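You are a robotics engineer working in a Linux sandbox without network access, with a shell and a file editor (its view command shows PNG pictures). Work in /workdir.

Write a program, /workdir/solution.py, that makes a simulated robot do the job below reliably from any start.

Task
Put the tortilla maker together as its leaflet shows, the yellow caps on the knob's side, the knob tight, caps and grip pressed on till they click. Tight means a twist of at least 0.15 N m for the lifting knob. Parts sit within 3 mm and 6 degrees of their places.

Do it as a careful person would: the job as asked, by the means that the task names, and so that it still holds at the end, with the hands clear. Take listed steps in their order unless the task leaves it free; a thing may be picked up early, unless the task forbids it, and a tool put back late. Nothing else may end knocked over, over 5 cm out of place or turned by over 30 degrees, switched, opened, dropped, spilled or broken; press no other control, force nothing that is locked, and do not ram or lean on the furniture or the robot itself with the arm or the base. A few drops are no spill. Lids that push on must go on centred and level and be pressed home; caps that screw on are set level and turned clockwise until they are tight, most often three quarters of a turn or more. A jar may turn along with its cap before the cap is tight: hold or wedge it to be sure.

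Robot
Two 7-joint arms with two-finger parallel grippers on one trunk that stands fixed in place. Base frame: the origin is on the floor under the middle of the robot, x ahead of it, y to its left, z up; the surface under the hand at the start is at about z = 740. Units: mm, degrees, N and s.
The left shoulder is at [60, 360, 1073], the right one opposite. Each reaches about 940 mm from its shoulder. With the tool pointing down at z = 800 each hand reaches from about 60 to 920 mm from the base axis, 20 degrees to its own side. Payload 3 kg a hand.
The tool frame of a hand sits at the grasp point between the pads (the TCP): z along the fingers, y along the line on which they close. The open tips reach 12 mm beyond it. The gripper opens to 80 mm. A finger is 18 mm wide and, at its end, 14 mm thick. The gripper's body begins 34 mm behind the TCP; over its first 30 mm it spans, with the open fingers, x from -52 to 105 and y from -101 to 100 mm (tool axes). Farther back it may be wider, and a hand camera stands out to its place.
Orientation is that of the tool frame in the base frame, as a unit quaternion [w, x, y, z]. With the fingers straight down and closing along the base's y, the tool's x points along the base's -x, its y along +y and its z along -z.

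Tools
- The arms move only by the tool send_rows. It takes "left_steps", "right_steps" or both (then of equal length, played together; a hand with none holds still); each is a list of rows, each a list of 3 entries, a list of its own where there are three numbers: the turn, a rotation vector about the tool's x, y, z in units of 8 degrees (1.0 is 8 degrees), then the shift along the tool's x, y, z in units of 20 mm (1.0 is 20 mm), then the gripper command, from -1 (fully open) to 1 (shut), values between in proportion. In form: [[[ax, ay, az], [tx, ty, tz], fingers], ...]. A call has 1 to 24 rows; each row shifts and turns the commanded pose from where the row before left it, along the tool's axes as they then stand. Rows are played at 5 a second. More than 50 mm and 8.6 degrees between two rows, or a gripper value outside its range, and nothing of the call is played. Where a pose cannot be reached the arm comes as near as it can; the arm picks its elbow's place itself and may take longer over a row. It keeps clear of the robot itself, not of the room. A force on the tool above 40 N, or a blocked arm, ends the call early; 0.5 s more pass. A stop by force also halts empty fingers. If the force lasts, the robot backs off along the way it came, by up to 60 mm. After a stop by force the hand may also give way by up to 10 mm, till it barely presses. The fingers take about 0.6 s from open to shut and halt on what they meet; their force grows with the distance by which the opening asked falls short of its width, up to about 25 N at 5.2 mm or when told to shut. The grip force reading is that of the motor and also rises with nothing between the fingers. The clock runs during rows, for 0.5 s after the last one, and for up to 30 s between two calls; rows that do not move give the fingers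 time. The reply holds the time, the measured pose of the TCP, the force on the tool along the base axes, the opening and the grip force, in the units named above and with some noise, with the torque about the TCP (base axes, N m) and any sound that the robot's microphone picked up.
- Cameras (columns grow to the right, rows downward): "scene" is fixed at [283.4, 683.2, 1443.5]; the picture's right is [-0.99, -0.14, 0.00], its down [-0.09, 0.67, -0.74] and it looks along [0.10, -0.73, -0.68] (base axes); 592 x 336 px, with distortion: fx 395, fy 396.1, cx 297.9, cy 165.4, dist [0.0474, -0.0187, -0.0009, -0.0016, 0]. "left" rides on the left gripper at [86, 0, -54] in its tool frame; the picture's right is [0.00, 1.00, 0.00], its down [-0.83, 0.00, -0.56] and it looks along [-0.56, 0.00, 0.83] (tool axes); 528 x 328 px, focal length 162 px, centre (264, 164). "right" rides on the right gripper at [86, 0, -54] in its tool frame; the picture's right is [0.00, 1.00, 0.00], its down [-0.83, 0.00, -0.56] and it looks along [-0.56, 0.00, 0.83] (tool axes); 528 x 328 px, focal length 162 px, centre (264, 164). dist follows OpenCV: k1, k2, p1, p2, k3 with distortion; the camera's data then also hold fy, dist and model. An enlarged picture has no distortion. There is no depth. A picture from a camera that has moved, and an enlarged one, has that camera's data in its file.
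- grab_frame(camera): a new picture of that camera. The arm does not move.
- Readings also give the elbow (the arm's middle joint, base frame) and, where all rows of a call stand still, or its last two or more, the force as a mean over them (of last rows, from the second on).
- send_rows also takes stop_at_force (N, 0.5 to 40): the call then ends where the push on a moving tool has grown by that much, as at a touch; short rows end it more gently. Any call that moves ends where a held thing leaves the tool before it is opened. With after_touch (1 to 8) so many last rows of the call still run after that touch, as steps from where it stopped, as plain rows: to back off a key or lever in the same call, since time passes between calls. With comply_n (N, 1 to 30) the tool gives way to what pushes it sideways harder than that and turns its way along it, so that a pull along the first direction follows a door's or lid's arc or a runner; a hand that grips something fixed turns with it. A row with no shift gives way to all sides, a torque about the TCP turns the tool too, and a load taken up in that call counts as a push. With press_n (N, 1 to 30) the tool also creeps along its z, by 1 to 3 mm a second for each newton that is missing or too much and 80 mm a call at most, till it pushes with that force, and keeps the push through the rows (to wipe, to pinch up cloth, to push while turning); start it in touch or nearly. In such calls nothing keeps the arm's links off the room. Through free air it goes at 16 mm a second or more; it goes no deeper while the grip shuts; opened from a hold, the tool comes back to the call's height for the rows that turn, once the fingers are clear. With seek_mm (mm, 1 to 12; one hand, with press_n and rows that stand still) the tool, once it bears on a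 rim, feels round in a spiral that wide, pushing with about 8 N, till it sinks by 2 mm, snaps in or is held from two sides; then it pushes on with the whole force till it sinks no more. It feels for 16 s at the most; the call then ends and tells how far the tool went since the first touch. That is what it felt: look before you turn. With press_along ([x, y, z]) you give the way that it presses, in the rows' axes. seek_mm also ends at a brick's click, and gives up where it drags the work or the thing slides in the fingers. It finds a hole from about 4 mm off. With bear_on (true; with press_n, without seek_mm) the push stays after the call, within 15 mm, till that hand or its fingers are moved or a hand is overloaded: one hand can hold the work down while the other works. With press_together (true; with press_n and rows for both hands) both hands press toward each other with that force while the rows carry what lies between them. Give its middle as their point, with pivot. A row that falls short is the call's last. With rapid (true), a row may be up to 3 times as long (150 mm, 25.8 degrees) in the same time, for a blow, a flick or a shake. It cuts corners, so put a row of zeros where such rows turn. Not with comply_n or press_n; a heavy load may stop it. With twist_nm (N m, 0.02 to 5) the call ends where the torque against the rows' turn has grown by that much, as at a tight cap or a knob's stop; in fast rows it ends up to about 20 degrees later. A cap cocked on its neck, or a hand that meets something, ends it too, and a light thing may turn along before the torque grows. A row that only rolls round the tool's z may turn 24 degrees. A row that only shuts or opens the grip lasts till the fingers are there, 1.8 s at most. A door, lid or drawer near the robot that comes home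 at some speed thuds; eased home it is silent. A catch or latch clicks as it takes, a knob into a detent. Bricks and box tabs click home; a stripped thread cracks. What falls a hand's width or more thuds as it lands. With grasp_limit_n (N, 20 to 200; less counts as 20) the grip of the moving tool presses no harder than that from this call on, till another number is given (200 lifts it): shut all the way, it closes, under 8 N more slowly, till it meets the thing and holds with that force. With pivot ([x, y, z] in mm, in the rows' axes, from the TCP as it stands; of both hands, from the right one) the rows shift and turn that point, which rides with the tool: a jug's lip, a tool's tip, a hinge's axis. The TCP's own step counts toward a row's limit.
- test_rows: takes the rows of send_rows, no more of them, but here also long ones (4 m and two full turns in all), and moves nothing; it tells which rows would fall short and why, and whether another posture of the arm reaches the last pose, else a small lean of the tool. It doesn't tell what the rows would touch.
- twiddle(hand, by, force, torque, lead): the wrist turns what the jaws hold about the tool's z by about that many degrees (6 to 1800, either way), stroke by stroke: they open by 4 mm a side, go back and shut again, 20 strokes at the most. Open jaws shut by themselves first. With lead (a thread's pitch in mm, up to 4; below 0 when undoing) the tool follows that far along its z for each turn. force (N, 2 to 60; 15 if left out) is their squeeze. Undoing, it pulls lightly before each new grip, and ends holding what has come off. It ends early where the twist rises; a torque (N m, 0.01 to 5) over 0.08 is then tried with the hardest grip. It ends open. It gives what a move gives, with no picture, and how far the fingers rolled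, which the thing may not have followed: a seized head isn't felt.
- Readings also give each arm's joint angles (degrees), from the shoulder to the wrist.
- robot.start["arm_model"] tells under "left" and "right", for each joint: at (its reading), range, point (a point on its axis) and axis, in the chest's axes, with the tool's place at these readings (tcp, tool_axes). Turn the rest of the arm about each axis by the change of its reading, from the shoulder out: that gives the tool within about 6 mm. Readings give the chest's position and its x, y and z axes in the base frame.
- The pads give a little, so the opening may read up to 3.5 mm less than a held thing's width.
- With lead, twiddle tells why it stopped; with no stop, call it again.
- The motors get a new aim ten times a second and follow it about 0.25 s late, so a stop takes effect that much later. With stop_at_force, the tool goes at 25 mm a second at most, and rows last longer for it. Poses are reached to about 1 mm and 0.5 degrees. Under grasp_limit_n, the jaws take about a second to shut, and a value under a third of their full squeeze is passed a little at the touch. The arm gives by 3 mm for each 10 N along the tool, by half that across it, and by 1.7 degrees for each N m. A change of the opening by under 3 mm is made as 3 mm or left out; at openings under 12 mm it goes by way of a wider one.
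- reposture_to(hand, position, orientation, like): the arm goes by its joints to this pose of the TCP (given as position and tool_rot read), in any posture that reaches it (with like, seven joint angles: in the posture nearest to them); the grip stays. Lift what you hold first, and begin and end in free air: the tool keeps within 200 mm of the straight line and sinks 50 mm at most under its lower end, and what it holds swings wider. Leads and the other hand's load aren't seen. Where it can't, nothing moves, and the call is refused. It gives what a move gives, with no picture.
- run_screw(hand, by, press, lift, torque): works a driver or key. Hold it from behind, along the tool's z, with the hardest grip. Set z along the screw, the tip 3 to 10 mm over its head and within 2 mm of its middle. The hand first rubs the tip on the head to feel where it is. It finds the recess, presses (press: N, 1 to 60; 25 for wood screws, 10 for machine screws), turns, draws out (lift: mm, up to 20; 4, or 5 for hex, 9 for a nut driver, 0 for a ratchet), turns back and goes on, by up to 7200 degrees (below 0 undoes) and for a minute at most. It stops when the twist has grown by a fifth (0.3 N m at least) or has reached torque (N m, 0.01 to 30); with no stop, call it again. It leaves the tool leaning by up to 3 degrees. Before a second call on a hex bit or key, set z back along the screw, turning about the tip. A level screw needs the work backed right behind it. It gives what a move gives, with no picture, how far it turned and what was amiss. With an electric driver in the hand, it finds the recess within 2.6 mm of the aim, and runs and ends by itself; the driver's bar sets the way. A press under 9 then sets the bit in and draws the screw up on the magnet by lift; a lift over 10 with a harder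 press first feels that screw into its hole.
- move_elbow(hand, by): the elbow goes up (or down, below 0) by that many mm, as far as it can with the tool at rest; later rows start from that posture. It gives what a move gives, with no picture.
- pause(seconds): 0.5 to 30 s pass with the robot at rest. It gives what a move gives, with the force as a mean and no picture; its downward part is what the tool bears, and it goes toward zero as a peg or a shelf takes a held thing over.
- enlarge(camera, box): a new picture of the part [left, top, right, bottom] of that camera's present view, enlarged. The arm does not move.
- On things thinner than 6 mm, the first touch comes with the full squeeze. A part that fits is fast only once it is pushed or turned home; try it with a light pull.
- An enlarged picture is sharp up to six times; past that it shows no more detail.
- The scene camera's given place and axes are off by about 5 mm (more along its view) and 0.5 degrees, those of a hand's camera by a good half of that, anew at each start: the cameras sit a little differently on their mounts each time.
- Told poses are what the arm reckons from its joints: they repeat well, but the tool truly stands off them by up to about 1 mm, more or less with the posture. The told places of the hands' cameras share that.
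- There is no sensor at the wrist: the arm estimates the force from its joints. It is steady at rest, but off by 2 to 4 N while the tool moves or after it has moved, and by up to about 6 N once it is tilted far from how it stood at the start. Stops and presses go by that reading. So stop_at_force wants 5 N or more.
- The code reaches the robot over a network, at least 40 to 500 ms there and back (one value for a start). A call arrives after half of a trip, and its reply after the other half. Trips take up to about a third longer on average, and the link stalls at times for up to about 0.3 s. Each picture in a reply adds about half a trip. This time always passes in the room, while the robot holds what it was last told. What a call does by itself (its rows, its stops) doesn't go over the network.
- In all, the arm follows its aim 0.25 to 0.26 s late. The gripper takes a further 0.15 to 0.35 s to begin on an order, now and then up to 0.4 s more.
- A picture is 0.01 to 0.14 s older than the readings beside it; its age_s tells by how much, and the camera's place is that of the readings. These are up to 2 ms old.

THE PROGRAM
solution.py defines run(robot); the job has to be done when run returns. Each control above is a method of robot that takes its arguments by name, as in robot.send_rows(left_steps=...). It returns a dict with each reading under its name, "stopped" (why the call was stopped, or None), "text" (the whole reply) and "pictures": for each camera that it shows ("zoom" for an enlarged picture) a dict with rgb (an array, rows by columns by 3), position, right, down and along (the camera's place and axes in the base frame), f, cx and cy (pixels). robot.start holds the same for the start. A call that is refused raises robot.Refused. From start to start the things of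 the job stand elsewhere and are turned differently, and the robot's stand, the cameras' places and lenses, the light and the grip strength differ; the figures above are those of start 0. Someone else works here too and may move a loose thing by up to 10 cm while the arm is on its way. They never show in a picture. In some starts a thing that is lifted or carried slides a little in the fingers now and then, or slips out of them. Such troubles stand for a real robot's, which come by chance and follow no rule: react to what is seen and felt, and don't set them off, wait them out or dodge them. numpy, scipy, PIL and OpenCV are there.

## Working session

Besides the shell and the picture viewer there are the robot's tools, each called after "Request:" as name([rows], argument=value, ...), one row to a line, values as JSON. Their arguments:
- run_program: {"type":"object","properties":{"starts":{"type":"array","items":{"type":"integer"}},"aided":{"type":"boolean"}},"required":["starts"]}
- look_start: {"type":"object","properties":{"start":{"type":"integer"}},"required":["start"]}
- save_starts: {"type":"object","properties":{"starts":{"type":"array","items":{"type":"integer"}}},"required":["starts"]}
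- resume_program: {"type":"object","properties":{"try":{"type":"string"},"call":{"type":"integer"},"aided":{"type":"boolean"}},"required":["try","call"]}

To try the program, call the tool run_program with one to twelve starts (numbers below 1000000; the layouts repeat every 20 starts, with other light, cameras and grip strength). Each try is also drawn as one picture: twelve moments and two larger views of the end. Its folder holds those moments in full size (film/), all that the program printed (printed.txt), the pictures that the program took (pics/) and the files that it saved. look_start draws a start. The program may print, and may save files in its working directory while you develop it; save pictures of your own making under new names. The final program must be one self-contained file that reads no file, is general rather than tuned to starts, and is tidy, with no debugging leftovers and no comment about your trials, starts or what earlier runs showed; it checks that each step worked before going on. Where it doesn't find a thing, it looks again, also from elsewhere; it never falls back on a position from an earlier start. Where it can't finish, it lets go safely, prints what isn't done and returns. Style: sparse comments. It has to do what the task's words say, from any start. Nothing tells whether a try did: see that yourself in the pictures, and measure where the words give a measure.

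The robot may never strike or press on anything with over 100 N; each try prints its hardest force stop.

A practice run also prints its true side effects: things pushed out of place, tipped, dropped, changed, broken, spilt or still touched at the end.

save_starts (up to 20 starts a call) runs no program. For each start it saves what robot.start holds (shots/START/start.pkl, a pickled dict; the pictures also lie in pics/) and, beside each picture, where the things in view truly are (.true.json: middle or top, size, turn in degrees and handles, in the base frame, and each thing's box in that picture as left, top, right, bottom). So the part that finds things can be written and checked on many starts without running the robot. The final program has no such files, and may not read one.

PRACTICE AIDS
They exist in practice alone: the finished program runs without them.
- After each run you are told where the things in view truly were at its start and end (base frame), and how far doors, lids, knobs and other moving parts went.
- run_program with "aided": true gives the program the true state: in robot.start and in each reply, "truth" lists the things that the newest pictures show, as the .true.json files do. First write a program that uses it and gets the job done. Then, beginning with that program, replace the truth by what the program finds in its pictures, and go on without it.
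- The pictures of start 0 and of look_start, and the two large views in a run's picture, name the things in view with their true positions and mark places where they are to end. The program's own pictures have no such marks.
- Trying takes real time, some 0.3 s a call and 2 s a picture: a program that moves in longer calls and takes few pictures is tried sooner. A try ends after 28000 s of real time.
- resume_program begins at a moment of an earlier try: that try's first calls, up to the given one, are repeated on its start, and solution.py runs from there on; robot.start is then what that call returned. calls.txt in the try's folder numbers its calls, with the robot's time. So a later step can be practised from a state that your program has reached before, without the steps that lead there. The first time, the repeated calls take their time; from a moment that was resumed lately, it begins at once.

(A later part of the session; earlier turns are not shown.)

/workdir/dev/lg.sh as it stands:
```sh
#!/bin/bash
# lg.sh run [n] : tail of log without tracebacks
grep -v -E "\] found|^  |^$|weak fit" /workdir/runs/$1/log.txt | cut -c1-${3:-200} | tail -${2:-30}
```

```bash
cd /workdir && cat src/e_kin.py src/f_arm.py src/g_look.py
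```

```text
# ---------------------------------------------------------------- kinematics

def spin(v, axis, a):
    c, s = np.cos(a)[..., None], np.sin(a)[..., None]
    return v * c + np.cross(axis, v) * s + axis * (v @ axis)[..., None] * (1 - c)


def spin_angle(axis, u, v):
    return np.arctan2(np.cross(u, v) @ axis, np.sum(u * v, -1) - (u @ axis) * (v @ axis))


def two_spins(first, second, u, v, branch):
    """Angles about two crossing axes, taken in this order, that bring u to v."""
    k = first @ second
    a, b = (u @ first - k * (v @ second)) / (1 - k * k), (v @ second - k * (u @ first)) / (1 - k * k)
    rest = (np.sum(u * u, -1) - a * a - b * b - 2 * a * b * k) / (1 - k * k)
    c = branch * np.sqrt(np.where(rest < 0, np.nan, rest))
    mid = a[..., None] * first + b[..., None] * second + c[..., None] * np.cross(first, second)
    return spin_angle(first, u, mid), spin_angle(second, mid, v)


class Chain:
    """Forward and inverse kinematics of one arm."""

    def __init__(self, model, chest):
        self.zero = np.array(model["at"])
        self.low, self.high = np.array(model["range"]).T
        self.points = apply(chest, model["point"])
        self.axes = unit(np.array(model["axis"]) @ chest[:3, :3].T)
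        self.tool = chest @ frame(model["tcp"], model["tool_axes"])
        self.shoulder = self.points[0]

    def forward(self, q):
        """The tool's pose, the elbow and the wrist."""
        T, joints = np.eye(4), []
        for point, axis, a in zip(self.points, self.axes, q - self.zero):
            joints.append(apply(T, point))
            step = turn(axis, a)
            step[:3, 3] = point - step[:3, :3] @ point
            T = T @ step
        return T @ self.tool, joints[3], joints[4]

    def postures(self, T, rolls):
        """Joint angles that reach T with the last joint at each of the rolls, and how awkward each is."""
        P, A = self.points, self.axes
        S, W = self.shoulder, P[4]
        if np.linalg.norm(T[:3, 3] - 207 * T[:3, 2] - S) > 810:
            return np.zeros((0, 7)), np.zeros(0)
        G = T @ inv(self.tool)
        t7, b1, b2 = (g.ravel() for g in np.meshgrid(np.radians(rolls - self.zero[6]), (1, -1), (1, -1)))
        seen = spin(apply(inv(G), S) - P[6], A[6], t7) + P[6] - W
        u, v = W - P[3], S - P[3]
        cosine = (u @ u + v @ v - np.sum(seen ** 2, 1)) / (2 * np.linalg.norm(u) * np.linalg.norm(v))
        folded = spin_angle(A[3], u, v)
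        t4 = folded - np.sign(folded) * np.arccos(np.where(np.abs(cosine) > 1, np.nan, cosine))
        t6, t5 = two_spins(A[5], A[4], seen, spin(v, A[3], -t4) - u, b1)
        keep = np.isfinite(t5)
        t4, t5, t6, t7, b2 = (a[keep] for a in (t4, t5, t6, t7, b2))
        upper = np.array([A[2], A[3], -v])[:, None]
        for axis, t in zip(A[3:], (t4, t5, t6, t7)):
            upper = spin(upper, axis, -t)
        upper = upper @ G[:3, :3].T
        t2, t1 = two_spins(A[1], A[0], A[2], upper[0], b2)
        t3 = spin_angle(A[2], A[3], spin(spin(upper[1], A[0], -t1), A[1], -t2))
        q = np.degrees(np.stack([t1, t2, t3, t4, t5, t6, t7], 1)) + self.zero
        q[:, :6] = (q[:, :6] + 180) % 360 - 180
        spare = np.minimum(q - self.low, self.high - q)
        spare[:, 3] = np.minimum(2 * spare[:, 3], q[:, 3] - 28)
        rise = upper[2][:, 2]
        cost = (np.sum(np.clip(1 - spare / 25, 0, None) ** 2, 1) * 4 + (q[:, 2] / 70) ** 2 + (q[:, 4] / 90) ** 2
                + 3 * upper[1][:, 2] ** 2)
        good = (spare.min(1) > 6) & (rise > 40) & (np.abs(q[:, [2, 4]]).max(1) < 105) & (np.abs(upper[1][:, 2]) < 0.75)
        return q[good], cost[good]

    def solve(self, T, near=None, passes=2):
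        """The easiest posture for T, or the one closest to near, and how awkward it is."""
        rolls, best = np.arange(self.low[6], self.high[6], 2.0), (None, np.inf)
        for _ in range(passes):
            q, cost = self.postures(T, rolls)
            if not len(q):
                break
            k = np.argmin(cost if near is None else cost + np.sum(((q - near) / 30) ** 2, 1))
            best, rolls = (q[k], cost[k]), q[k, 6] + np.linspace(-2, 2, 81)
        return best


# ---------------------------------------------------------------- an arm

class Lost(Failed):
    """The held part has left the fingers."""


class World:
    """The link to the robot, its newest readings and the things that it knows of."""

    def __init__(self, robot):
        self.robot = robot
        self.state = dict(robot.start)
        self.things = []
        self.area = None
        self.heard = ""
        self.arms = {side: Arm(self, side) for side in HANDS}

    def call(self, control, **arguments):
        reply = getattr(self.robot, control)(**arguments)
        self.state.update(reply)
        self.heard += reply["text"]
        for arm in self.arms.values():
            if arm.held and arm.gap < 2.5:
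                thing, arm.held = arm.held, None
                thing.pose = arm.pose @ arm.hold
                arm.aim = arm.pose
                raise Lost(f"the {thing.kind} slipped out of the fingers")
        return reply

    def play(self, paths, **options):
        """Sends each arm through its poses. Returns why it stopped early, if it did."""
        for first in range(0, max(map(len, paths.values())), 24):
            steps = {arm.side + "_steps": arm.rows(path[first:first + 24]) for arm, path in paths.items()}
            stopped = self.call("send_rows", **steps, **options)["stopped"]
            if stopped or "press_n" in options:
                for arm in paths:
                    arm.aim = arm.pose
                return stopped
        return None

    def all(self, kind):
        return [t for t in self.things if t.kind == kind]

    def around(self, ignore=()):
        held = [arm.held for arm in self.arms.values()]
        return [t for t in self.things if t not in held and t not in ignore]

    def loose(self, kind):
        return [t for t in self.all(kind) if not t.seated]

    @property
    def base(self):
        return self.all("base")[0]

    @property
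    def assembly(self):
        return [t for t in self.things if t.seated or t.kind == "base"]

    def carry(self, move):
        for thing in self.assembly:
            thing.pose = move @ thing.pose

    def clearance(self, points, radii=0.0, ignore=()):
        return min([float((points[:, 2] - radii).min()) - TABLE] + [t.clearance(points, radii) for t in self.around(ignore)])


class Arm:
    def __init__(self, world, side):
        self.world, self.side = world, side
        start = world.state
        self.chain = Chain(start["arm_model"][side], frame(start["chest position"], start["chest axes"]))
        self.aim = self.pose
        self.opening = 80.0
        self.held = self.hold = self.tint = None
        self.told_mount = self.mount = inv(self.pose) @ told_pose(start["pictures"][side])
        self.wide = start["pictures"][side]
        self.home = pinch((390, 370 * SIDE[side], TABLE + 300))
        self.home_joints = self.chain.solve(self.home)[0]

    def read(self, name):
        return np.array(self.world.state[f"{self.side}_{name}"], float)

    @property
    def pose(self):
        T = shift(self.read("position"))
        T[:3, :3] = Rotation.from_quat(np.roll(self.read("tool_rot"), -1)).as_matrix()
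        return T

    @property
    def gap(self):
        return float(self.read("finger_gap"))

    @property
    def other(self):
        return self.world.arms[OTHER[self.side]]

    def rows(self, path):
        rows = []
        for T in path:
            step, self.aim = inv(self.aim) @ T, T
            rows.append([(rotvec(step) / 8).tolist(), (step[:3, 3] / 20).tolist(), 1 - self.opening / 40])
        return rows

    def path(self, T, speed):
        count = max(distance(self.aim, T) / (speed / 5), angle(self.aim, T) / 7, 1)
        return between(self.aim, T, int(np.ceil(count)))

    def line(self, T, speed=150, **options):
        return self.world.play({self: self.path(T, speed)}, **options)

    def go(self, T, speed=150, **options):
        """A straight move that must not meet anything."""
        stopped = self.line(T, speed, **options)
        if stopped or distance(self.pose, T) > 8 or angle(self.pose, T) > 4:
            self.aim = self.pose
            raise Failed(f"the {self.side} arm did not arrive ({stopped})")

    def rest(self, rows=1):
        self.world.play({self: [self.aim] * rows})

    def fingers(self, opening):
        if opening != self.opening:
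            self.opening = float(opening)
            self.rest(2)

    def links(self, q):
        """Balls that cover the wrist and the forearm."""
        T, elbow, wrist = self.chain.forward(q)
        centres = np.vstack([apply(T, [(0, 0, -150), (0, 0, -200), (0, 0, -250)]), np.linspace(wrist, elbow, 7)])
        return centres, np.array([48] * 3 + [72] * 7)

    def room(self, T, opening, q=None, ignore=()):
        """How far the hand at T, and the arm at q, stay from everything on the table."""
        room = self.world.clearance(apply(T, hand_shape(round(opening)).skin), ignore=ignore)
        return room if q is None else min(room, self.world.clearance(*self.links(q), ignore=ignore))

    def effort(self, T, opening, ignore=(), beside=None):
        """How awkward and how tight the pose is; infinite where it can't be taken."""
        q, cost = self.chain.solve(T, passes=1)
        if q is None or self.apart(q, self.other.home_joints if beside is None else beside) < 10:
            return np.inf
        cost += max(0, -SIDE[self.side] * T[1, 3]) / 100
        pieces = hand_shape(round(opening)).pieces
        for points, radii in ((apply(T, np.vstack(pieces[:6])), 0), (apply(T, np.vstack(pieces[6:])), 2), self.links(q)):
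            room = self.world.clearance(points, radii, ignore)
            if room < 0.8:
                return np.inf
            cost += 3 / room
        return cost

    def apart(self, q, other_q):
        """The room between the two arms."""
        tools, balls = [], []
        for arm, joints in ((self, q), (self.other, other_q)):
            tools.append(Thing("hand", arm.chain.forward(joints)[0], hand_shape(30)))
            balls.append(arm.links(joints))
        (a, ra), (b, rb) = balls
        return min((np.linalg.norm(a[:, None] - b, axis=2) - ra[:, None] - rb).min(), tools[0].clearance(b, rb),
                   tools[1].clearance(a, ra), tools[0].clearance(tools[1].points[::3]))

    def is_free(self, q0, q1):
        """Whether the sweep from one posture to the other clears the things and the other arm."""
        for q in np.linspace(q0, q1, int(np.abs(q1 - q0).max() / 3) + 2):
            T = self.chain.forward(q)[0]
            if self.room(T, self.gap, q) < 14 or self.apart(q, self.other.read("joint angles")) < 14:
                return False
            if self.held and self.world.clearance(apply(T @ self.hold, self.held.shape.skin)) < 14:
                return False
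        return True

    def travel(self, T, descend=True):
        """Goes up as far as needed, swings over by the joints and comes down to T."""
        goal = self.chain.solve(T)[0]
        if goal is None:
            raise Failed(f"a place is out of the {self.side} arm's reach")
        here, now = self.aim, self.read("joint angles")
        lifts = (0, 25, 50, 80, 120, 170, 230)
        starts = {h: self.chain.solve(raised(here, h), now)[0] if h else now for h in lifts}
        ends = {h: self.chain.solve(raised(T, h), goal)[0] for h in lifts}
        for detour, (up, down) in itertools.product((False, True), sorted(itertools.product(lifts, lifts), key=sum)):
            if starts[up] is None or ends[down] is None:
                continue
            stops = [np.r_[self.home_joints[:6], (starts[up][6] + ends[down][6]) / 2]] if detour else []
            route = [starts[up]] + stops + [ends[down]]
            if self.is_free(route[-1], route[-1]) and all(self.is_free(a, b) for a, b in zip(route, route[1:])):
                break
        else:
            raise Failed(f"no free way for the {self.side} arm")
        if up:
            self.go(raised(here, up))
        for q in stops:
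            self.swing(self.chain.forward(q)[0], q)
        self.swing(raised(T, down), ends[down])
        if down and descend:
            self.go(T, 100)

    def swing(self, T, q):
        quaternion = np.roll(Rotation.from_matrix(T[:3, :3]).as_quat(), 1)
        try:
            stopped = self.world.call("reposture_to", hand=self.side, position=T[:3, 3].tolist(),
                                      orientation=quaternion.tolist(), like=q.tolist())["stopped"]
        except self.world.robot.Refused:
            now, start, path = self.read("joint angles"), self.aim, []
            for pose in [self.chain.forward(p)[0] for p in np.linspace(now, q, 12)[1:-1]] + [T]:
                path += self.path(pose, 150)
                self.aim = pose
            self.aim = start
            stopped = self.world.play({self: path})
        self.aim = T
        if stopped or distance(self.pose, T) > 8 or angle(self.pose, T) > 4:
            self.aim = self.pose
            raise Failed(f"the {self.side} arm did not arrive ({stopped})")

    def park(self):
        if distance(self.aim, self.home) > 30:
            self.travel(self.home)

    def picture(self, points=None, box=None):
        """The camera's picture, enlarged to a box or to what holds the points (tool frame)."""
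        size = np.array(self.wide["rgb"].shape[1::-1])
        if box is None:
            uv = np.clip(View(self.wide, self.mount).project(points), 0, size)
            half = size / 2 * np.clip(((np.ptp(uv, axis=0) + 12) / size).max(), 1 / 6, 1)
            middle = np.clip((uv.min(0) + uv.max(0)) / 2, half, size - half)
            box = np.r_[middle - half, middle + half] / np.tile(size, 2)
        pixels = [int(round(v)) for v in np.tile(size, 2) * box]
        return self.world.robot.enlarge(camera=self.side, box=pixels)["pictures"]["zoom"]

    def look(self, points=None, box=None):
        """A view of the points (base frame), or of a share of the whole picture."""
        picture = self.picture(None if points is None else apply(inv(self.pose), points), box)
        tool = told_pose(picture) @ inv(self.told_mount)
        view = View(picture, tool @ self.mount, Thing("hand", tool, hand_shape(round(self.gap))))
        view.tint = self.tint
        return view

    def calibrate(self):
        """Finds where the camera truly sits on the hand, from the finger pads at two openings."""
        shots = []
        for opening in (80, 26):
            self.fingers(opening)
            pads = pad_shape(self.gap)
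            if not shots:
                view = View(self.picture([(0, -70, -15), (0, 70, 25)]), self.mount)
                moves = moves_about(self.mount, span(8, 1), span(8, 1), span(15, 1.5), 0, 0, 0)
                found = fit([view], pads, moves[np.argmax(sweep([view], pads, np.eye(4), moves, 0.6))],
                            (3, 3, 3, 0, 0, 1), (1.5, 1, 0.5), axes=self.mount)[0]
                self.mount = inv(found) @ self.mount
            halves = np.array_split(pads.edges[:, :3], 2)
            shots += [(View(self.picture(half), self.mount), pads) for half in halves]
        x = np.zeros(6)
        moved = lambda v: self.mount @ motion(v) @ inv(self.mount)
        for reach in (1.2, 0.8, 0.5, 0.3, 0.25):
            traces = [t for view, pads in shots for t in trace_all([view], pads, moved(x), reach)]
            x = robust_step(lambda v: misses(traces, moved(v)), x, np.array([3, 3, 3, 0.5, 0.5, 0.5]), traces)
        if np.mean([support([view], pads, moved(x), tolerance=0.2) for view, pads in shots]) < 0.6:
            self.mount = self.told_mount
            raise Failed(f"the {self.side} camera does not show its fingers")
        self.mount = inv(moved(x)) @ self.mount


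# ---------------------------------------------------------------- looking

TILES = [(x, y, x + 0.5, y + 0.5) for x in (0, 0.5) for y in (0, 0.4)]
STUBBY = ("short post", "tall post", "cap", "knob")
WANTED = [["leaflet"], ["liner"], ["base"], ["plate"], ["lever"], ["holder"], ["rest"],
          ["tall post", "short post"] * 2, ["grip"], ["knob"], ["cap"] * 2, ["pin"] * 2]


def scan(arm, sway):
    """Pictures of this arm's half of the table."""
    views = []
    for far, y in ((False, 370), (False, 110), (True, 110), (True, 370)):
        x = np.clip(table_area(views)[0, 0] + 330, 540, 700) if far else 400
        arm.travel(pinch((x - sway, (y - sway) * SIDE[arm.side], TABLE + 320), 0, 12))
        arm.rest()
        views += [arm.look(box=box) for box in TILES]
        if arm.tint is None and len(views) > len(TILES):
            arm.tint = table_tint(views)
            for view in views:
                view.tint = arm.tint
    arm.park()
    return views


def identify(world, views, area, levels=(0,)):
    """Adds the things that are missing from the world, where the views show them."""
    for group in WANTED:
        while missing := [k for k in dict.fromkeys(group) if len(world.all(k)) < group.count(k)]:
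            thing, score = max((search(views, k, world.around(), area, levels) for k in missing), key=lambda r: r[1])
            log("found", missing, thing and thing.kind, thing and thing.middle, score)  # DEV
            if score < 0.42:
                break
            world.things.append(thing)
            if thing.kind == "leaflet":
                area[1, 0] = world.area[1, 0] = min(area[1, 0], thing.pose[0, 3] + 90)
            if thing.kind == "rest":
                world.things += [Thing(kind, thing.pose @ T) for kind, T in ON_REST if not world.all(kind)]


def survey(world, sway=0):
    for arm in world.arms.values():
        arm.park()
    views = [view for arm in world.arms.values() for view in scan(arm, sway)]
    dump_views(world, views)  # DEV
    world.things = [t for t in world.things if t.kind != "clutter"]
    if world.area is None:
        world.area = table_area(views) + [(8, 8), (0, 0)]
        wall = Shape().block((-400, -300, 0), (1500, -33, 2000), 2000)
        world.things.append(Thing("wall", shift(0, world.area[0, 1], 0), wall))
    else:
        forget_moved(world, views)
    identify(world, views, world.area.copy())
    identify(world, views, world.area.copy(), (6, 22, 44))
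    world.things += clutter(views, world.around(), world.area)


def is_there(views, thing, known):
    """False where the views show other colours in the thing's place."""
    points = thing.points[::3]
    points = points + 0.3 * (points.mean(0) - points) if thing.kind != "pin" else apply(thing.pose, np.outer(span(5, 1) + 9, X))
    screens, seen = screens_for(thing, known), []
    for view in views:
        uv = view.project(points)
        shown = view.inside(uv) & ~hidden(points, view.pose[:3, 3], view.screens, 4) & ~hidden(points, view.pose[:3, 3], screens)
        if shown.any():
            seen += view.mask(COLOUR[thing.kind])[tuple(uv[shown].round().astype(int).T[::-1])].tolist()
    return len(seen) < len(points) / 2 or np.mean(seen) > 0.6


def forget_moved(world, views, near=None):
    parts = [t for t in world.around() if t.kind in GRASPS and not t.seated]
    gone = [t for t in parts if (near is None or np.linalg.norm(t.middle - near) < 260) and not is_there(views, t, world.around())]
    world.things = [t for t in world.things if t not in gone]
    log("gone", [t.kind for t in gone]) if gone else None  # DEV
    return gone


def refit(world, views, thing, sigma=(3, 3, 2, 0.3, 0.3, 3), axes=None, start=None, known=None):
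    """The thing's pose in close views, and how well they bear it out."""
    screens, reaches = screens_for(thing, known or world.things), (3, 1.5, 0.8, 0.5)
    start = thing.pose if start is None else start
    T, score = fit(views, thing.shape, start, sigma, reaches, screens, axes)
    if score < 0.7:
        wider = fit(views, thing.shape, start, 2 * np.array(sigma), (9, 6, 4) + reaches, screens, axes)
        T, score = max((T, score), wider, key=lambda r: r[1])
    show(world, views, thing, T, score, screens)  # DEV
    return T, score


def see_held(arm, views=None):
    """Measures how the part sits in the fingers. Its tilt is only taken up where it has clearly changed."""
    thing = arm.held
    views = views or [arm.look(apply(arm.pose @ arm.hold, thing.shape.skin))]
    tool = views[-1].hand.pose
    thing.pose = tool @ arm.hold
    T, score = refit(arm.world, views, thing, (3, 1, 3, 1, 5, 1), tool)
    if thing.kind in STUBBY and angle(T, thing.pose) < 3:
        T, score = refit(arm.world, views, thing, (3, 1, 3, 0, 0, 0), tool, shift(T[:3, 3] - thing.pose[:3, 3]) @ thing.pose)
    if score < 0.45:
        raise Failed(f"the {thing.kind} does not sit in the fingers as it should")
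    thing.pose, arm.hold = T, inv(tool) @ T
```

```bash
cd /workdir && cat src/h_plan.py src/i_skill.py src/j_steps.py
```

```text
# ---------------------------------------------------------------- choosing grasps

# Where each part is pinched: the point, the yaws of the hand with the part's width there, and the pitches.
POST_SIDES = {0: 30, 90: 20, 180: 30, 270: 20}
GRASPS = {
    "liner": ((94.5, 0, 14), {90: 7, 270: 7}, span(30, 15)),
    "short post": ((0, 0, 54), POST_SIDES, span(90, 15)),
    "tall post": ((0, 0, 78), POST_SIDES, span(90, 15)),
    "plate": ((0, 3, 33), {90: 29.6, 270: 29.6}, span(30, 10)),
    "lever": ((0, 5, 12), {90: 30, 270: 30}, span(30, 10)),
    "pin": ((7, 0, 0), {0: 18}, span(20, 10)),
    "cap": ((12.5, 0, 0), {180: 18}, span(20, 10)),
    "grip": ((32, 0, 0), {0: 26, 180: 26}, span(45, 15)),
    "knob": ((0, 0, 20), dict.fromkeys(range(0, 360, 30), 28), span(45, 15)),
}
SLACK = 8  # how much wider than a part the fingers open around it


@dataclasses.dataclass
class Grasp:
    arm: Arm
    tool: np.ndarray  # in the part's frame
    width: float
    cost: float
    goal: np.ndarray = None


@dataclasses.dataclass
class Task:
    """Where a part is to go, in the frame of the base."""
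    kind: str
    seats: list
    entry: np.ndarray  # from the seat to where the part is clear of it
    joint: tuple = None  # the point of the part that the camera should see
    extra: object = None  # a further cost of a grasp at its goal


def level_roll(thing):
    """Rolls a round part's frame about its axis so that its z points as far up as it can."""
    if thing.kind in ("pin", "cap", "grip"):
        up = thing.pose[2, :3]
        thing.pose = thing.pose @ turn(X, np.degrees(np.arctan2(-up[1], up[2])))
    if thing.kind == "lever":
        thing.pose = max((thing.pose @ twin for twin in twins("lever")), key=lambda T: T[2, 2])


def all_grasps(world, kind):
    point, widths, pitches = GRASPS[kind]
    return [Grasp(arm, backed(pinch(point, yaw, pitch), way), width, (pitch / 30) ** 2 + (way - 3) / 2.5)
            for arm in world.arms.values() for yaw, width in widths.items() for pitch in pitches for way in (3, 5.5, 8)]


def strain(grasp, pose, ignore=()):
    """The effort of holding a part that is at this pose, and of getting to and from it."""
    T = pose @ grasp.tool
    if T[2, 2] > -0.45 or abs(T[2, 1]) > 0.55:
        return np.inf
    cost = grasp.arm.effort(T, grasp.width + SLACK, ignore)
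    if np.isfinite(cost):
        cost += 0.3 * grasp.arm.effort(raised(backed(T, 25), 25), grasp.width + SLACK, ignore)
    return cost + (lean(T[:3, 2], -Z) / 40) ** 2


def picks(world, thing):
    level_roll(thing)
    options = [dataclasses.replace(g, cost=g.cost + strain(g, thing.pose)) for g in all_grasps(world, thing.kind)]
    return sorted((g for g in options if np.isfinite(g.cost)), key=lambda g: g.cost)


def placing_cost(world, task, thing, grasp, goal):
    T, entry = goal @ grasp.tool, shift(world.base.pose[:3, :3] @ task.entry)
    if lean(T[:3, 2], -Z) > 33:
        return np.inf
    cost = strain(grasp, goal, [thing])
    if np.isinf(cost) or np.isinf(strain(grasp, entry @ goal, [thing])):
        return np.inf
    if task.joint is not None:
        screens = [s for t in world.assembly for s in t.solids]
        cost += 4 * hidden(apply(goal, [task.joint]), (T @ grasp.arm.mount)[:3, 3], screens)[0]
    return cost + (task.extra(grasp, goal) if task.extra else 0)


def cheapest(grasps, goals, price):
    best = None
    for grasp, goal in itertools.product(grasps, goals):
        if best and grasp.cost > best.cost:
            break
        cost = grasp.cost + price(grasp, goal)
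        if cost < (best.cost if best else np.inf):
            best = dataclasses.replace(grasp, cost=cost, goal=goal)
    return best


def plan_placing(world, task, thing, grasps):
    return cheapest(grasps, [world.base.pose @ seat for seat in task.seats], functools.partial(placing_cost, world, task, thing))


def free_spots(world, thing):
    """Places on the bare table, the roomiest and most central first."""
    (x0, y0), (x1, _) = world.area
    spots = np.array([(x, y, TABLE + 2) for x in np.arange(x0 + 50, x1 - 150, 25) for y in np.arange(y0 + 100, 350, 25)])
    room = clearances(spots, [s for t in world.around([thing]) for s in t.solids]) - np.linalg.norm(thing.shape.hi - thing.shape.lo) / 2
    worth = np.minimum(room, 60) - 0.15 * np.linalg.norm(spots[:, :2] - (480, 0), axis=1)
    chosen = []
    for k in np.argsort(-worth):
        if room[k] > 12 and all(np.linalg.norm(spots[k] - spot) > 90 for spot in chosen):
            chosen.append(spots[k])
    return [spot - 2 * Z for spot in chosen[:6]]


def plan_stopover(world, task, thing, grasps):
    """A way to set the part down so that it can then be taken to a goal."""
    onward = [p for g in all_grasps(world, thing.kind) if g.cost < 4.5 and (p := plan_placing(world, task, thing, [g]))]
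    best, lowest = None, np.inf
    for spot in free_spots(world, thing):
        for stance, yaw in itertools.product(range(3 if "post" in thing.kind else 1), range(0, 360, 30)):
            pose = shift(spot) @ turn(Z, yaw) @ probes(thing.kind, stance)[0]
            first = cheapest(grasps[:16], [pose], lambda g, goal: strain(g, goal, [thing]))
            if first and first.cost < lowest:
                cost = first.cost + min([g.cost + strain(g, pose, [thing]) for g in onward] + [40])
                if cost < lowest:
                    best, lowest = first, cost
        if lowest < 25:
            break
    return best


# ---------------------------------------------------------------- handling parts

def inspect(arm, thing):
    """Measures a loose part from close by, and makes sure that it and its neighbours are where they were."""
    world = arm.world
    arm.rest()
    if forget_moved(world, [arm.look(box=(0, 0, 1, 1))], thing.middle):
        raise Failed("something has been moved")
    views = [arm.look(thing.points)]
    fits = [refit(world, views, thing, (3, 3, 0.7, 0.5, 0.5, 3), start=thing.pose @ other)
            for other in [UPRIGHT] + LOOKALIKES.get(thing.kind, [])]
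    T, score = max([(fits[0][0], fits[0][1] + 0.02)] + fits[1:], key=lambda r: r[1])
    if score < 0.45:
        world.things.remove(thing)
        raise Failed(f"the {thing.kind} is not where it was")
    same, thing.pose = alike(thing.kind, T, thing.pose, 5, 7), T
    if not same:
        raise Failed(f"the {thing.kind} lies differently")


def close_on(thing, grasp):
    arm = grasp.arm
    log("take", thing.kind, arm.side, thing.middle, grasp.cost, rotvec(grasp.tool))  # DEV
    arm.other.park()
    arm.fingers(grasp.width + SLACK)
    arm.travel(raised(backed(thing.pose @ grasp.tool, 25), 25))
    inspect(arm, thing)
    arm.go(backed(thing.pose @ grasp.tool, 25), 60)
    arm.go(backed(arm.aim, -25), stop_at_force=9)
    arm.fingers(0)
    log("closed", arm.gap, arm.read("grasp_force"), arm.read("force"))  # DEV
    if not -4 < arm.gap - grasp.width < 2:
        raise Failed(f"the fingers missed the {thing.kind}")


def take(thing, grasp):
    arm = grasp.arm
    close_on(thing, grasp)
    arm.held, arm.hold = thing, inv(grasp.tool)
    arm.go(raised(arm.aim, 30), 50)
    arm.rest()
    see_held(arm)


def release(arm, width):
    thing, arm.held = arm.held, None
    if thing:
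        thing.pose = arm.pose @ arm.hold
    arm.fingers(width + SLACK)
    arm.go(backed(arm.aim, 25), 60)
    arm.go(raised(arm.aim, 25), 100)


def see_base(world, views):
    """Measures the base with all that is on it."""
    base, whole = world.base, Shape()
    for thing in world.assembly:
        if thing is base or "post" in thing.kind:
            whole.join(thing.shape, inv(base.pose) @ thing.pose)
    others = [t for t in world.things if t is not base and not (t.seated and "post" in t.kind)]
    T, score = refit(world, views, Thing("base", base.pose, whole), known=others)
    if score < 0.45:
        raise Failed("the base is not where it was")
    world.carry(T @ inv(base.pose))


def align(arm, seat, focus=None, anchor=None):
    """Brings the held part to a pose on the anchor (or the base), seeing both in the same pictures."""
    world, thing = arm.world, arm.held
    for _ in range(4):
        arm.rest()
        thing.pose = arm.pose @ arm.hold
        close = [] if focus is None else [apply(thing.pose, focus) + 26 * np.vstack([np.eye(3), -np.eye(3)])]
        views = [arm.look(points) for points in [world.base.points, thing.points] + close]
        see_held(arm, views[1:])
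        see_base(world, views)
        if anchor:
            anchor.pose = refit(world, views, anchor, (1, 1, 0.5, 0.5, 0.5, 1))[0]
        T = (anchor or world.base).pose @ seat @ inv(arm.hold)
        settled = distance(T, arm.aim) < 1.2 and angle(T, arm.aim) < 1
        log("align", thing.kind, "daim", T[:3, 3] - arm.aim[:3, 3], rotvec(T @ inv(arm.aim)), "lag", arm.pose[:3, 3] - arm.aim[:3, 3], "hold", arm.hold[:3, 3], "base", world.base.pose[:3, 3], rotvec(world.base.pose))  # DEV
        arm.go(T, 30, stop_at_force=10)
        if settled:
            return
    raise Failed(f"the {thing.kind} does not hold still")


def advance(arm, way, force, speed=15):
    """Moves till the push has grown by the force. Returns how much of the way is left."""
    start = arm.pose
    offset = arm.aim @ inv(start)
    if arm.line(shift(way) @ arm.aim, speed, stop_at_force=force):
        arm.aim = offset @ arm.pose
    left = float((start[:3, 3] + way - arm.pose[:3, 3]) @ unit(way))
    log("advance", way, "moved", arm.pose[:3, 3] - start[:3, 3], "left", left, arm.read("force"), bool(arm.world.state["stopped"]))  # DEV
    return left


def press(arm, direction, force, rows=4, **options):
    start = arm.pose  # DEV
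    along = (direction @ arm.pose[:3, :3]).tolist()
    arm.world.play({arm: [arm.aim] * rows}, press_n=force, press_along=along, **options)
    log("press", options, "moved", arm.pose[:3, 3] - start[:3, 3], arm.read("force"), brief(arm.world.state))  # DEV


def check_seat(arm, thing, seat, limit=3.0, turn_limit=4.0):
    """Looks whether a part that has been let go lies in its seat."""
    world = arm.world
    arm.rest()
    views = [arm.look(world.base.points), arm.look(thing.points)]
    see_base(world, views)
    thing.pose, score = refit(world, views, thing, (2, 2, 2, 2, 2, 2))
    goal = world.base.pose @ seat
    thing.seated = False  # DEV
    log("check", thing.kind, score, apply(inv(world.base.pose), thing.middle) - apply(seat, thing.shape.middle), rotvec(inv(goal) @ thing.pose))  # DEV
    if score < 0.45 or not alike(thing.kind, thing.pose, goal, limit, turn_limit):
        raise Failed(f"the {thing.kind} is not in its place")
    thing.seated = True


def set_down(arm, grasp):
    arm.travel(raised(grasp.goal, 25) @ inv(arm.hold))
    arm.rest()
    see_held(arm)
    arm.go(raised(grasp.goal, 6) @ inv(arm.hold), 40)
    advance(arm, -7.5 * Z, 6, 10)
    release(arm, grasp.width)


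def fetch(world, task):
    """Picks up a part and brings it before one of its seats. Returns the grasp and that seat."""
    for _ in range(4):
        options = [(thing, picks(world, thing)) for thing in world.loose(task.kind)]
        plans = [(thing, plan) for thing, grasps in options if (plan := plan_placing(world, task, thing, grasps))]
        if plans:
            thing, grasp = min(plans, key=lambda p: p[1].cost)
            seat = inv(world.base.pose) @ grasp.goal
            take(thing, grasp)
            grasp.arm.travel(world.base.pose @ shift(task.entry) @ seat @ inv(grasp.arm.hold))
            return grasp, seat
        thing, grasps = max(options, key=lambda o: len(o[1]), default=(None, None))
        grasp = grasps and plan_stopover(world, task, thing, grasps)
        if not grasp:
            break
        take(thing, grasp)
        set_down(grasp.arm, grasp)
    raise Failed(f"no way to bring the {task.kind} to its place")


# ---------------------------------------------------------------- the leaflet's steps

ROLLS = [turn(X, a) for a in (0, -12, 12, -24, 24)]
HINGES = {"plate": (103, 57), "lever": (-103, 80.5)}


def fit_liner(world):
    grasp, seat = fetch(world, Task("liner", [shift(0, 0, 20)], 25 * Z))
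    arm, thing = grasp.arm, grasp.arm.held
    align(arm, raised(seat, 12))
    advance(arm, -12.5 * Z, 6, 10)
    release(arm, grasp.width)
    check_seat(arm, thing, seat, 2, 1.2)


def fit_post(world, kind, y):
    holes = [shift(x, y, 8) for x in (-26, 26)]
    holes = [hole for hole in holes if all(distance(world.base.pose @ hole, t.pose) > 5 for t in world.assembly)]
    grasp, seat = fetch(world, Task(kind, [hole @ twin for hole in holes for twin in twins(kind)], 36 * Z, (0, 0, 18)))
    arm, thing = grasp.arm, grasp.arm.held
    align(arm, raised(seat, 20), (0, 0, 0))
    if advance(arm, -23 * Z, 7, 10) > 5:
        press(arm, -Z, 15, seek_mm=2)
    release(arm, grasp.width)
    check_seat(arm, thing, seat, 3.5)
    thing.pose = world.base.pose @ seat


def draw_base_near(world):
    """Draws the base toward the robot by a post, where its far end is out of easy reach."""
    way = min(world.base.pose[0, 3] - 630, world.base.points[:, 0].min() - world.area[0, 0])
    while way > 15 and min(t.clearance(world.base.points - (way + 5) * X) for t in world.around(world.assembly)) < 3:
        way -= 5
    if way <= 15:
        return
    post = min((t for t in world.assembly if "post" in t.kind), key=lambda t: t.pose[0, 3])
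    grasp = cheapest(picks(world, post), [shift(-way * X) @ post.pose], lambda g, goal: strain(g, goal, world.assembly))
    close_on(post, grasp)
    left = advance(grasp.arm, -way * X, 22, 25)
    world.carry(shift((left - way) * X))
    release(grasp.arm, grasp.width)
    grasp.arm.rest()
    see_base(world, [grasp.arm.look(world.base.points)])


def fit_hinged(world, kind, z, hole, clear):
    grasp, seat = fetch(world, Task(kind, [shift(0, 0, z)], (clear + 8) * Z))
    arm, thing = grasp.arm, grasp.arm.held
    align(arm, raised(seat, clear), hole)
    advance(arm, (6 - clear) * Z, 8, 25)
    align(arm, raised(seat, 6), hole)
    advance(arm, -8 * Z, 8, 10)
    release(arm, grasp.width)
    check_seat(arm, thing, seat, 2, 2)


def fit_pin(world, hinge):
    y, z = HINGES[hinge]
    grasp, seat = fetch(world, Task("pin", [shift(-54, y, z) @ roll for roll in ROLLS], -100 * X))
    arm, thing = grasp.arm, grasp.arm.held
    align(arm, shift(-93 * X) @ seat, (103, 0, 0))
    for way in (20, 20, 25, 27):
        advance(arm, way * world.base.pose[:3, 0], 7, 12)
        before = world.base.pose
        see_base(world, [arm.look(world.base.points)])
        log("base moved", world.base.pose[:3, 3] - before[:3, 3])  # DEV
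    release(arm, grasp.width)
    check_seat(arm, thing, seat)


def about(pose, degrees):
    return pose @ turn(Z, degrees) @ inv(pose)


def free_turn(arm, T, knob, sense, ignore):
    """How far the hand at T can turn about the knob's axis."""
    return next((a for a in range(0, 120, 10)
                 if np.isinf(arm.effort(about(knob, sense * (a + 15)) @ T, 28 + SLACK, ignore))), 120)


def fit_knob(world):
    stroke = lambda grasp, goal: 8 - free_turn(grasp.arm, goal @ grasp.tool, goal, -1, world.all("knob")) / 15
    grasp, seat = fetch(world, Task("knob", [shift(55, -51, 44) @ turn(Z, a) for a in range(0, 360, 30)], 30 * Z, (0, 0, 8), stroke))
    arm, knob, plate = grasp.arm, grasp.arm.held, world.all("plate")[0]
    align(arm, raised(seat, 16 - 24), (0, 0, -5), plate)
    advance(arm, -17 * Z, 6, 8)
    for _ in range(10):
        axis = plate.pose @ shift(55, -51, 0)
        way = free_turn(arm, arm.aim, axis, -1, [knob])
        start = arm.pose
        stopped = world.play({arm: [about(axis, -a) @ arm.aim for a in range(5, way + 1, 5)]}, press_n=4, twist_nm=0.3)
        log("stroke", way, rotvec(arm.pose @ inv(start)), arm.pose[:3, 3], arm.read("wrist_torque"), arm.read("force"))  # DEV
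        if stopped:
            break
        arm.held = None
        arm.fingers(28 + SLACK)
        world.play({arm: [about(axis, a) @ arm.aim for a in range(5, free_turn(arm, arm.aim, axis, 1, [knob]) + 1, 5)]})
        arm.fingers(0)
    arm.held = None
    knob.pose = plate.pose @ raised(seat, -24)
    release(arm, grasp.width)
    check_seat(arm, knob, seat)


def best_prop(arm, point, direction, beside):
    """The pose at which the shut fingers best back the point against a push, and its cost."""
    options = []
    for sense, tilt, roll in itertools.product((1, -1), (0, 15, 30, 42), (0, -15, 15)):
        T = shift(point) @ turn(direction, roll) @ pinch((0, 0, 0), heading(sense * direction), -sense * tilt) @ shift(9 * sense, 0, -9)
        options.append((arm.effort(shift(-5 * direction) @ T, 0, beside=beside) + (tilt / 40) ** 2 + (roll / 20) ** 2, T))
    return min(options, key=lambda o: o[0])


def push_fit(world, kind, seat, clear, backing, anchor):
    """Presses a cap or the grip home while the other hand backs the work."""
    out = seat[:3, 0]

    def prop(grasp, goal):
        beside = grasp.arm.chain.solve(goal @ grasp.tool)[0]
        return best_prop(grasp.arm.other, apply(anchor.pose, backing), world.base.pose[:3, :3] @ out, beside)

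    grasp, seat = fetch(world, Task(kind, [seat @ roll for roll in ROLLS], (clear + 10) * out, None, lambda *a: prop(*a)[0]))
    arm, thing, helper = grasp.arm, grasp.arm.held, grasp.arm.other
    direction = world.base.pose[:3, :3] @ out
    helper.fingers(0)
    helper.travel(shift(-10 * direction) @ prop(grasp, grasp.goal)[1])
    helper.rest()
    views = [helper.look(world.base.points), helper.look(anchor.points)]
    see_base(world, views)
    anchor.pose = refit(world, views, anchor, (2, 2, 0.5, 0.5, 0.5, 1))[0]
    helper.go(shift(-0.5 * direction) @ prop(grasp, grasp.goal)[1], 15, stop_at_force=9)
    align(arm, shift(clear * out) @ seat, (-8, 0, 0))
    advance(arm, -(clear - 1) * direction, 8, 8)
    for _ in range(8):
        world.play({a: a.path(shift(s * 1.5 * direction) @ a.aim, 4) for a, s in ((arm, -1), (helper, 1))})
        log("push", arm.pose[:3, 3], arm.read("force"), helper.pose[:3, 3], helper.read("force"))  # DEV
        if abs(arm.read("force") @ direction) > 27:
            break
    world.play({a: a.path(shift(s * 4 * direction) @ a.aim, 15) for a, s in ((arm, 1), (helper, -1))})
    helper.go(shift(-10 * direction) @ helper.aim, 30)
    release(arm, grasp.width)
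    helper.park()
    check_seat(arm, thing, seat)


def fit_cap(world, hinge):
    seat = shift(36.3, *HINGES[hinge])
    pin = min(world.all("pin"), key=lambda t: distance(t.pose, world.base.pose @ seat))
    push_fit(world, "cap", seat, 26, (0, 0, 0), pin)


def fit_grip(world):
    push_fit(world, "grip", shift(0, 125, 80) @ turn(Z, 90), 34, (0, -118, 11), world.all("lever")[0])


STEPS = [
    ("the liner", fit_liner),
    ("the first short post", fit_post, "short post", 103), ("the second short post", fit_post, "short post", 103),
    ("the first tall post", fit_post, "tall post", -103), ("the second tall post", fit_post, "tall post", -103),
    ("drawing the base into reach", draw_base_near),
    ("the plate", fit_hinged, "plate", 24, (0, 100, 30), 80), ("the plate's pin", fit_pin, "plate"),
    ("the knob", fit_knob),
    ("the lever", fit_hinged, "lever", 69, (0, -103, 5), 35), ("the lever's pin", fit_pin, "lever"),
    ("the first cap", fit_cap, "plate"), ("the second cap", fit_cap, "lever"),
    ("the grip", fit_grip),
]


def recover(world):
    for arm in world.arms.values():
        arm.aim = arm.pose
        if arm.held:
            raise Failed("still holding")
        if distance(arm.aim, arm.home) > 30:
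            release(arm, max(arm.gap, 20))
    survey(world)
```

```bash
cd /workdir && ls runs | tail -8; dev/lg.sh 012_start4 32 260; echo ------; dev/lg.sh 012_start13 60 260 | head -45
```

```text
009_start29
009_start30
010_start4
011_start13
011_start4
012_start13
012_start4
012_start9
[220 235s r292] check tall post 0.96 [-0.16 -0.01  0.48] [-0.57 -0.01  0.32]
[220 235s r292] CHECKPOINT 5
[220 235s r292] CHECKPOINT 6
[220 235s r293] take plate left [538.98 141.39 761.63] 2.07 [127.28 127.28  -0.  ]
[229 250s r304] closed 30.00 33.7 [ 0.3 -2.2  1.1]
[239 259s r316] align plate daim [-1.39  0.67 -7.12] [-0.08 -0.07 -0.1 ] lag [0.14 0.15 0.16] hold [-1.37  0.25 35.71] base [537.16 -53.97 739.22] [ -0.01   0.17 -90.89]
[244 261s r320] align plate daim [-0.15 -0.05 -0.15] [-0.01 -0.04  0.  ] lag [ 0.03 -0.32 -0.02] hold [-1.29  0.29 35.71] base [537.17 -54.08 739.06] [  0.01   0.14 -90.85]
[246 266s r325] advance [ -0.  -0. -74.] moved [ -0.1   0.3 -73.5] left 0.50 [ 1.2 -1.6 -2.2] False
[250 267s r328] align plate daim [-1.09 -0.49  0.41] [-0.06  0.14  0.32] lag [-0.21  0.12  0.53] hold [-1.02  0.28 35.84] base [536.35 -54.77 739.35] [ -0.07   0.09 -90.55]
[255 269s r334] align plate daim [-0.36  0.16  0.08] [-0.21  0.05  0.11] lag [-0.12  0.11  0.62] hold [-1.    0.26 35.91] base [535.97 -54.82 739.35] [ -0.23  -0.05 -90.44]
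[257 272s r339] advance [-0. -0. -8.] moved [ 0.2 -0.2 -8.1] left -0.10 [ 2.8 -2.2 -1.6] False
[263 276s r344] check plate 0.89 [ 0.46 -0.82 -1.06] [0.24 0.46 0.28]
[263 276s r344] CHECKPOINT 7
[263 276s r345] take pin right [ 420.97 -303.66  753.89] 7.72 [  0. 180.   0.]
[272 293s r356] closed 16.60 32.8 [1.  0.3 1.8]
[282 301s r369] align pin daim [ 0.47 -8.45  0.12] [-0.03  0.09 -0.17] lag [-0.27 -0.24 -0.38] hold [ 6.56 -0.05  5.33] base [537.26 -55.25 739.4 ] [ -0.19   0.05 -91.03]
[287 304s r373] align pin daim [-0.42  0.7   0.5 ] [ 0.05 -0.1   0.25] lag [-0.15  0.61  0.1 ] hold [ 6.73 -0.04  5.24] base [537.52 -54.7  739.53] [ -0.02   0.   -90.81]
[289 308s r376] advance [ -0.28 -20.     0.  ] moved [ -0.8 -19.7   0.2] left 0.29 [-0.9  0.8  0.3] False
[290 308s r376] base moved [0.06 0.31 0.53]
[291 310s r380] advance [ -0.28 -20.     0.02] moved [ -0.7 -19.8  -0.4] left 0.19 [0.4 0.6 1.1] False
[292 310s r381] base moved [0.4  0.1  0.26]
[293 313s r387] advance [ -0.31 -25.     0.03] moved [ -0.1 -24.7   0.2] left 0.30 [-0.2  1.3 -0.2] False
[294 313s r388] base moved [-0.36 -0.36 -0.58]
[295 316s r395]   > send_rows stopped in row 10 (right hand): the force on the tool changed by as much as was asked;  now lies on the row's line, as far along a
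[295 316s r395] advance [ -0.43 -27.     0.02] moved [ -0.5 -17.5   0.7] left 9.50 [ 1.  -0.6  0.5] True
[296 316s r396] FAILED the plate's pin Failed('the base is not where it was') Traceback (most recent call last):
<run_path>.Failed: the base is not where it was
[296 316s r396] Traceback (most recent call last):
<run_path>.Failed: the base is not where it was
During handling of the above exception, another exception occurred:
Traceback (most recent call last):
<run_path>.Failed: still holding
------
[122 126s r145] CHECKPOINT 2
[122 126s r147] take short post right [363.98  20.34 771.63] 2.25 [  -0. -165.   -0.]
[129 138s r155] closed 30.00 38.9 [ 0.  -0.9  3.3]
[138 146s r169] align short post daim [  0.15  -0.36 -15.74] [0.02 0.03 0.01] lag [ 0.28 -0.15  0.33] hold [-13.72  -0.06  54.45] base [ 570.42 -108.78  739.38] [ -0.03  -0.05 -86.26]
[143 149s r175] align short post daim [-0.22  0.08  0.  ] [ 0.09 -0.04 -0.04] lag [-0.06  0.21  0.37] hold [-13.45  -0.03  54.22] base [ 570.22 -108.69  739.54] [  0.08  -0.01 -86.3 ]
[145 154s r181]   > send_rows stopped in row 12 (right hand): the force on the tool changed by as much as was asked;  now lies on the row's line, as far along a
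[145 154s r181] advance [ -0.  -0. -23.] moved [ -0.4   0.3 -20.3] left 2.70 [-0.6 -0.7  2.1] True
[151 158s r185] check short post 0.96 [-0.6  -0.35 -1.25] [ 0.12  0.33 -0.38]
[151 158s r185] CHECKPOINT 3
[151 158s r192] take tall post right [370.25  88.92 783.52] 2.48 [-127.28  127.28    0.  ]
[159 175s r202] closed 20.00 39.1 [0.9 0.  1.1]
[168 182s r218] align tall post daim [ -0.45  -0.35 -15.88] [0.07 0.02 0.03] lag [ 0.13 -0.05 -0.25] hold [-0.24 -0.01 80.8 ] base [ 570.21 -108.96  739.16] [  0.02   0.04 -86.25]
[173 184s r224] align tall post daim [ 0.59  0.35 -0.14] [-0.05 -0.04 -0.03] lag [0.28 0.3  0.23] hold [ 0.39  0.02 80.5 ] base [ 570.25 -108.76  739.36] [  0.    -0.03 -86.28]
[175 189s r233]   > send_rows stopped in row 12 (right hand): the force on the tool changed by as much as was asked;  now lies on the row's line, as far along a
[175 189s r233] advance [ -0.  -0. -23.] moved [  0.1   0.4 -20. ] left 3.00 [ 0.2 -0.4  3.2] True
[181 194s r237] check tall post 0.94 [-0.17 -0.31  0.03] [0.46 0.01 0.16]
[181 194s r237] CHECKPOINT 4
[181 194s r240] take tall post left [455.15 257.7  783.79] 2.93 [-180.    0.    0.]
[190 208s r249] closed 30.00 39.1 [0.3 0.7 0.2]
[198 215s r260] align tall post daim [  0.32   0.33 -15.85] [-0.03  0.1   0.01] lag [-0.27 -0.3  -0.11] hold [-0.28  0.04 80.2 ] base [ 570.34 -108.64  739.08] [ -0.08   0.08 -86.24]
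[203 218s r264] align tall post daim [-0.02 -0.59 -0.52] [ 0.02 -0.08  0.09] lag [ 0.4  -0.14 -0.17] hold [ 0.16 -0.06 79.97] base [ 570.36 -108.61  738.92] [ -0.01   0.03 -86.16]
[205 223s r271]   > send_rows stopped in row 12 (left hand): the force on the tool changed by as much as was asked;  now lies on the row's line, as far along as
[205 223s r271] advance [ -0.  -0. -23.] moved [  0.2  -0.2 -20.1] left 2.90 [-0.2  0.1  1.5] True
[211 228s r276] check tall post 0.93 [ 0.56 -0.39 -0.64] [ 0.28 -0.19 -0.02]
[211 228s r276] CHECKPOINT 5
[211 228s r276] CHECKPOINT 6
[211 228s r277] take plate right [643.72 108.48 760.45] 2.76 [127.28 127.28  -0.  ]
[220 243s r287] closed 30.00 38.4 [-0.2  0.   3.4]
[229 250s r296] align plate daim [-0.1   0.17 -7.7 ] [0.04 0.12 0.2 ] lag [0.14 0.31 0.11] hold [-3.26 -0.01 35.33] base [ 570.41 -108.48  739.28] [  0.04  -0.05 -86.26]
[234 253s r300] align plate daim [-0.03 -0.02 -0.14] [0.04 0.05 0.1 ] lag [ 0.44 -0.06 -0.59] hold [-3.21 -0.08 35.37] base [ 570.41 -108.41  739.1 ] [  0.04  -0.05 -86.22]
[236 258s r306] advance [ -0.  -0. -74.] moved [ -0.6   0.2 -73.1] left 0.90 [ 1.   0.3 -1.3] False
[240 259s r310] align plate daim [-0.88  0.28  0.33] [-0.37 -0.05  0.06] lag [-0.23  0.07  0.45] hold [-2.88  0.14 35.47] base [ 569.84 -108.67  739.33] [ -0.1   -0.22 -85.94]
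[242 262s r315] advance [-0. -0. -8.] moved [ 0.2  0.5 -6.6] left 1.40 [0.6 0.1 0.3] False
[248 266s r320] check plate 0.88 [-0.76 -0.13 -1.12] [0.22 0.21 0.27]
[248 266s r320] CHECKPOINT 7
[248 266s r321] take pin right [ 419.49 -310.5   753.86] 6.35 [  0. 180.   0.]
[257 284s r333] closed 16.50 38.8 [-1.9  2.7  1.5]
[267 293s r345] align pin daim [ 0.54 -7.32 -0.02] [ 0.08 -0.03 -0.11] lag [ 0.04 -0.09  0.15] hold [ 6.69 -0.09  5.15] base [ 569.65 -108.58  739.02] [  0.1    0.01 -86.26]
[272 296s r348] align pin daim [-0.44  0.07  0.16] [ 0.13 -0.05  0.17] lag [-0.2  -0.17  0.27] hold [ 6.84 -0.03  5.07] base [ 569.69 -108.4   738.71] [  0.3    0.06 -86.13]
[274 300s r352] advance [  1.35 -19.95  -0.08] moved [  0.9 -19.6  -0.2] left 0.38 [ 0.4 -0.1  0.8] False
[275 300s r352] base moved [ 0.08 -0.13  0.26]
[276 302s r356]   > send_rows stopped in row 5 (right hand): the force on the tool changed by as much as was asked;  now lies on the row's line, as far along as
[276 302s r356] advance [  1.32 -19.96  -0.04] moved [-0.2 -3.4  0.9] left 16.62 [-0.6  0.9  0.5] True
[277 302s r356] base moved [-0.16 -0.9   0.53]
[278 305s r363] advance [  1.52 -24.95   0.  ] moved [  2.  -25.   -1.1] left -0.07 [ 0.1  2.3 -0.6] False
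```

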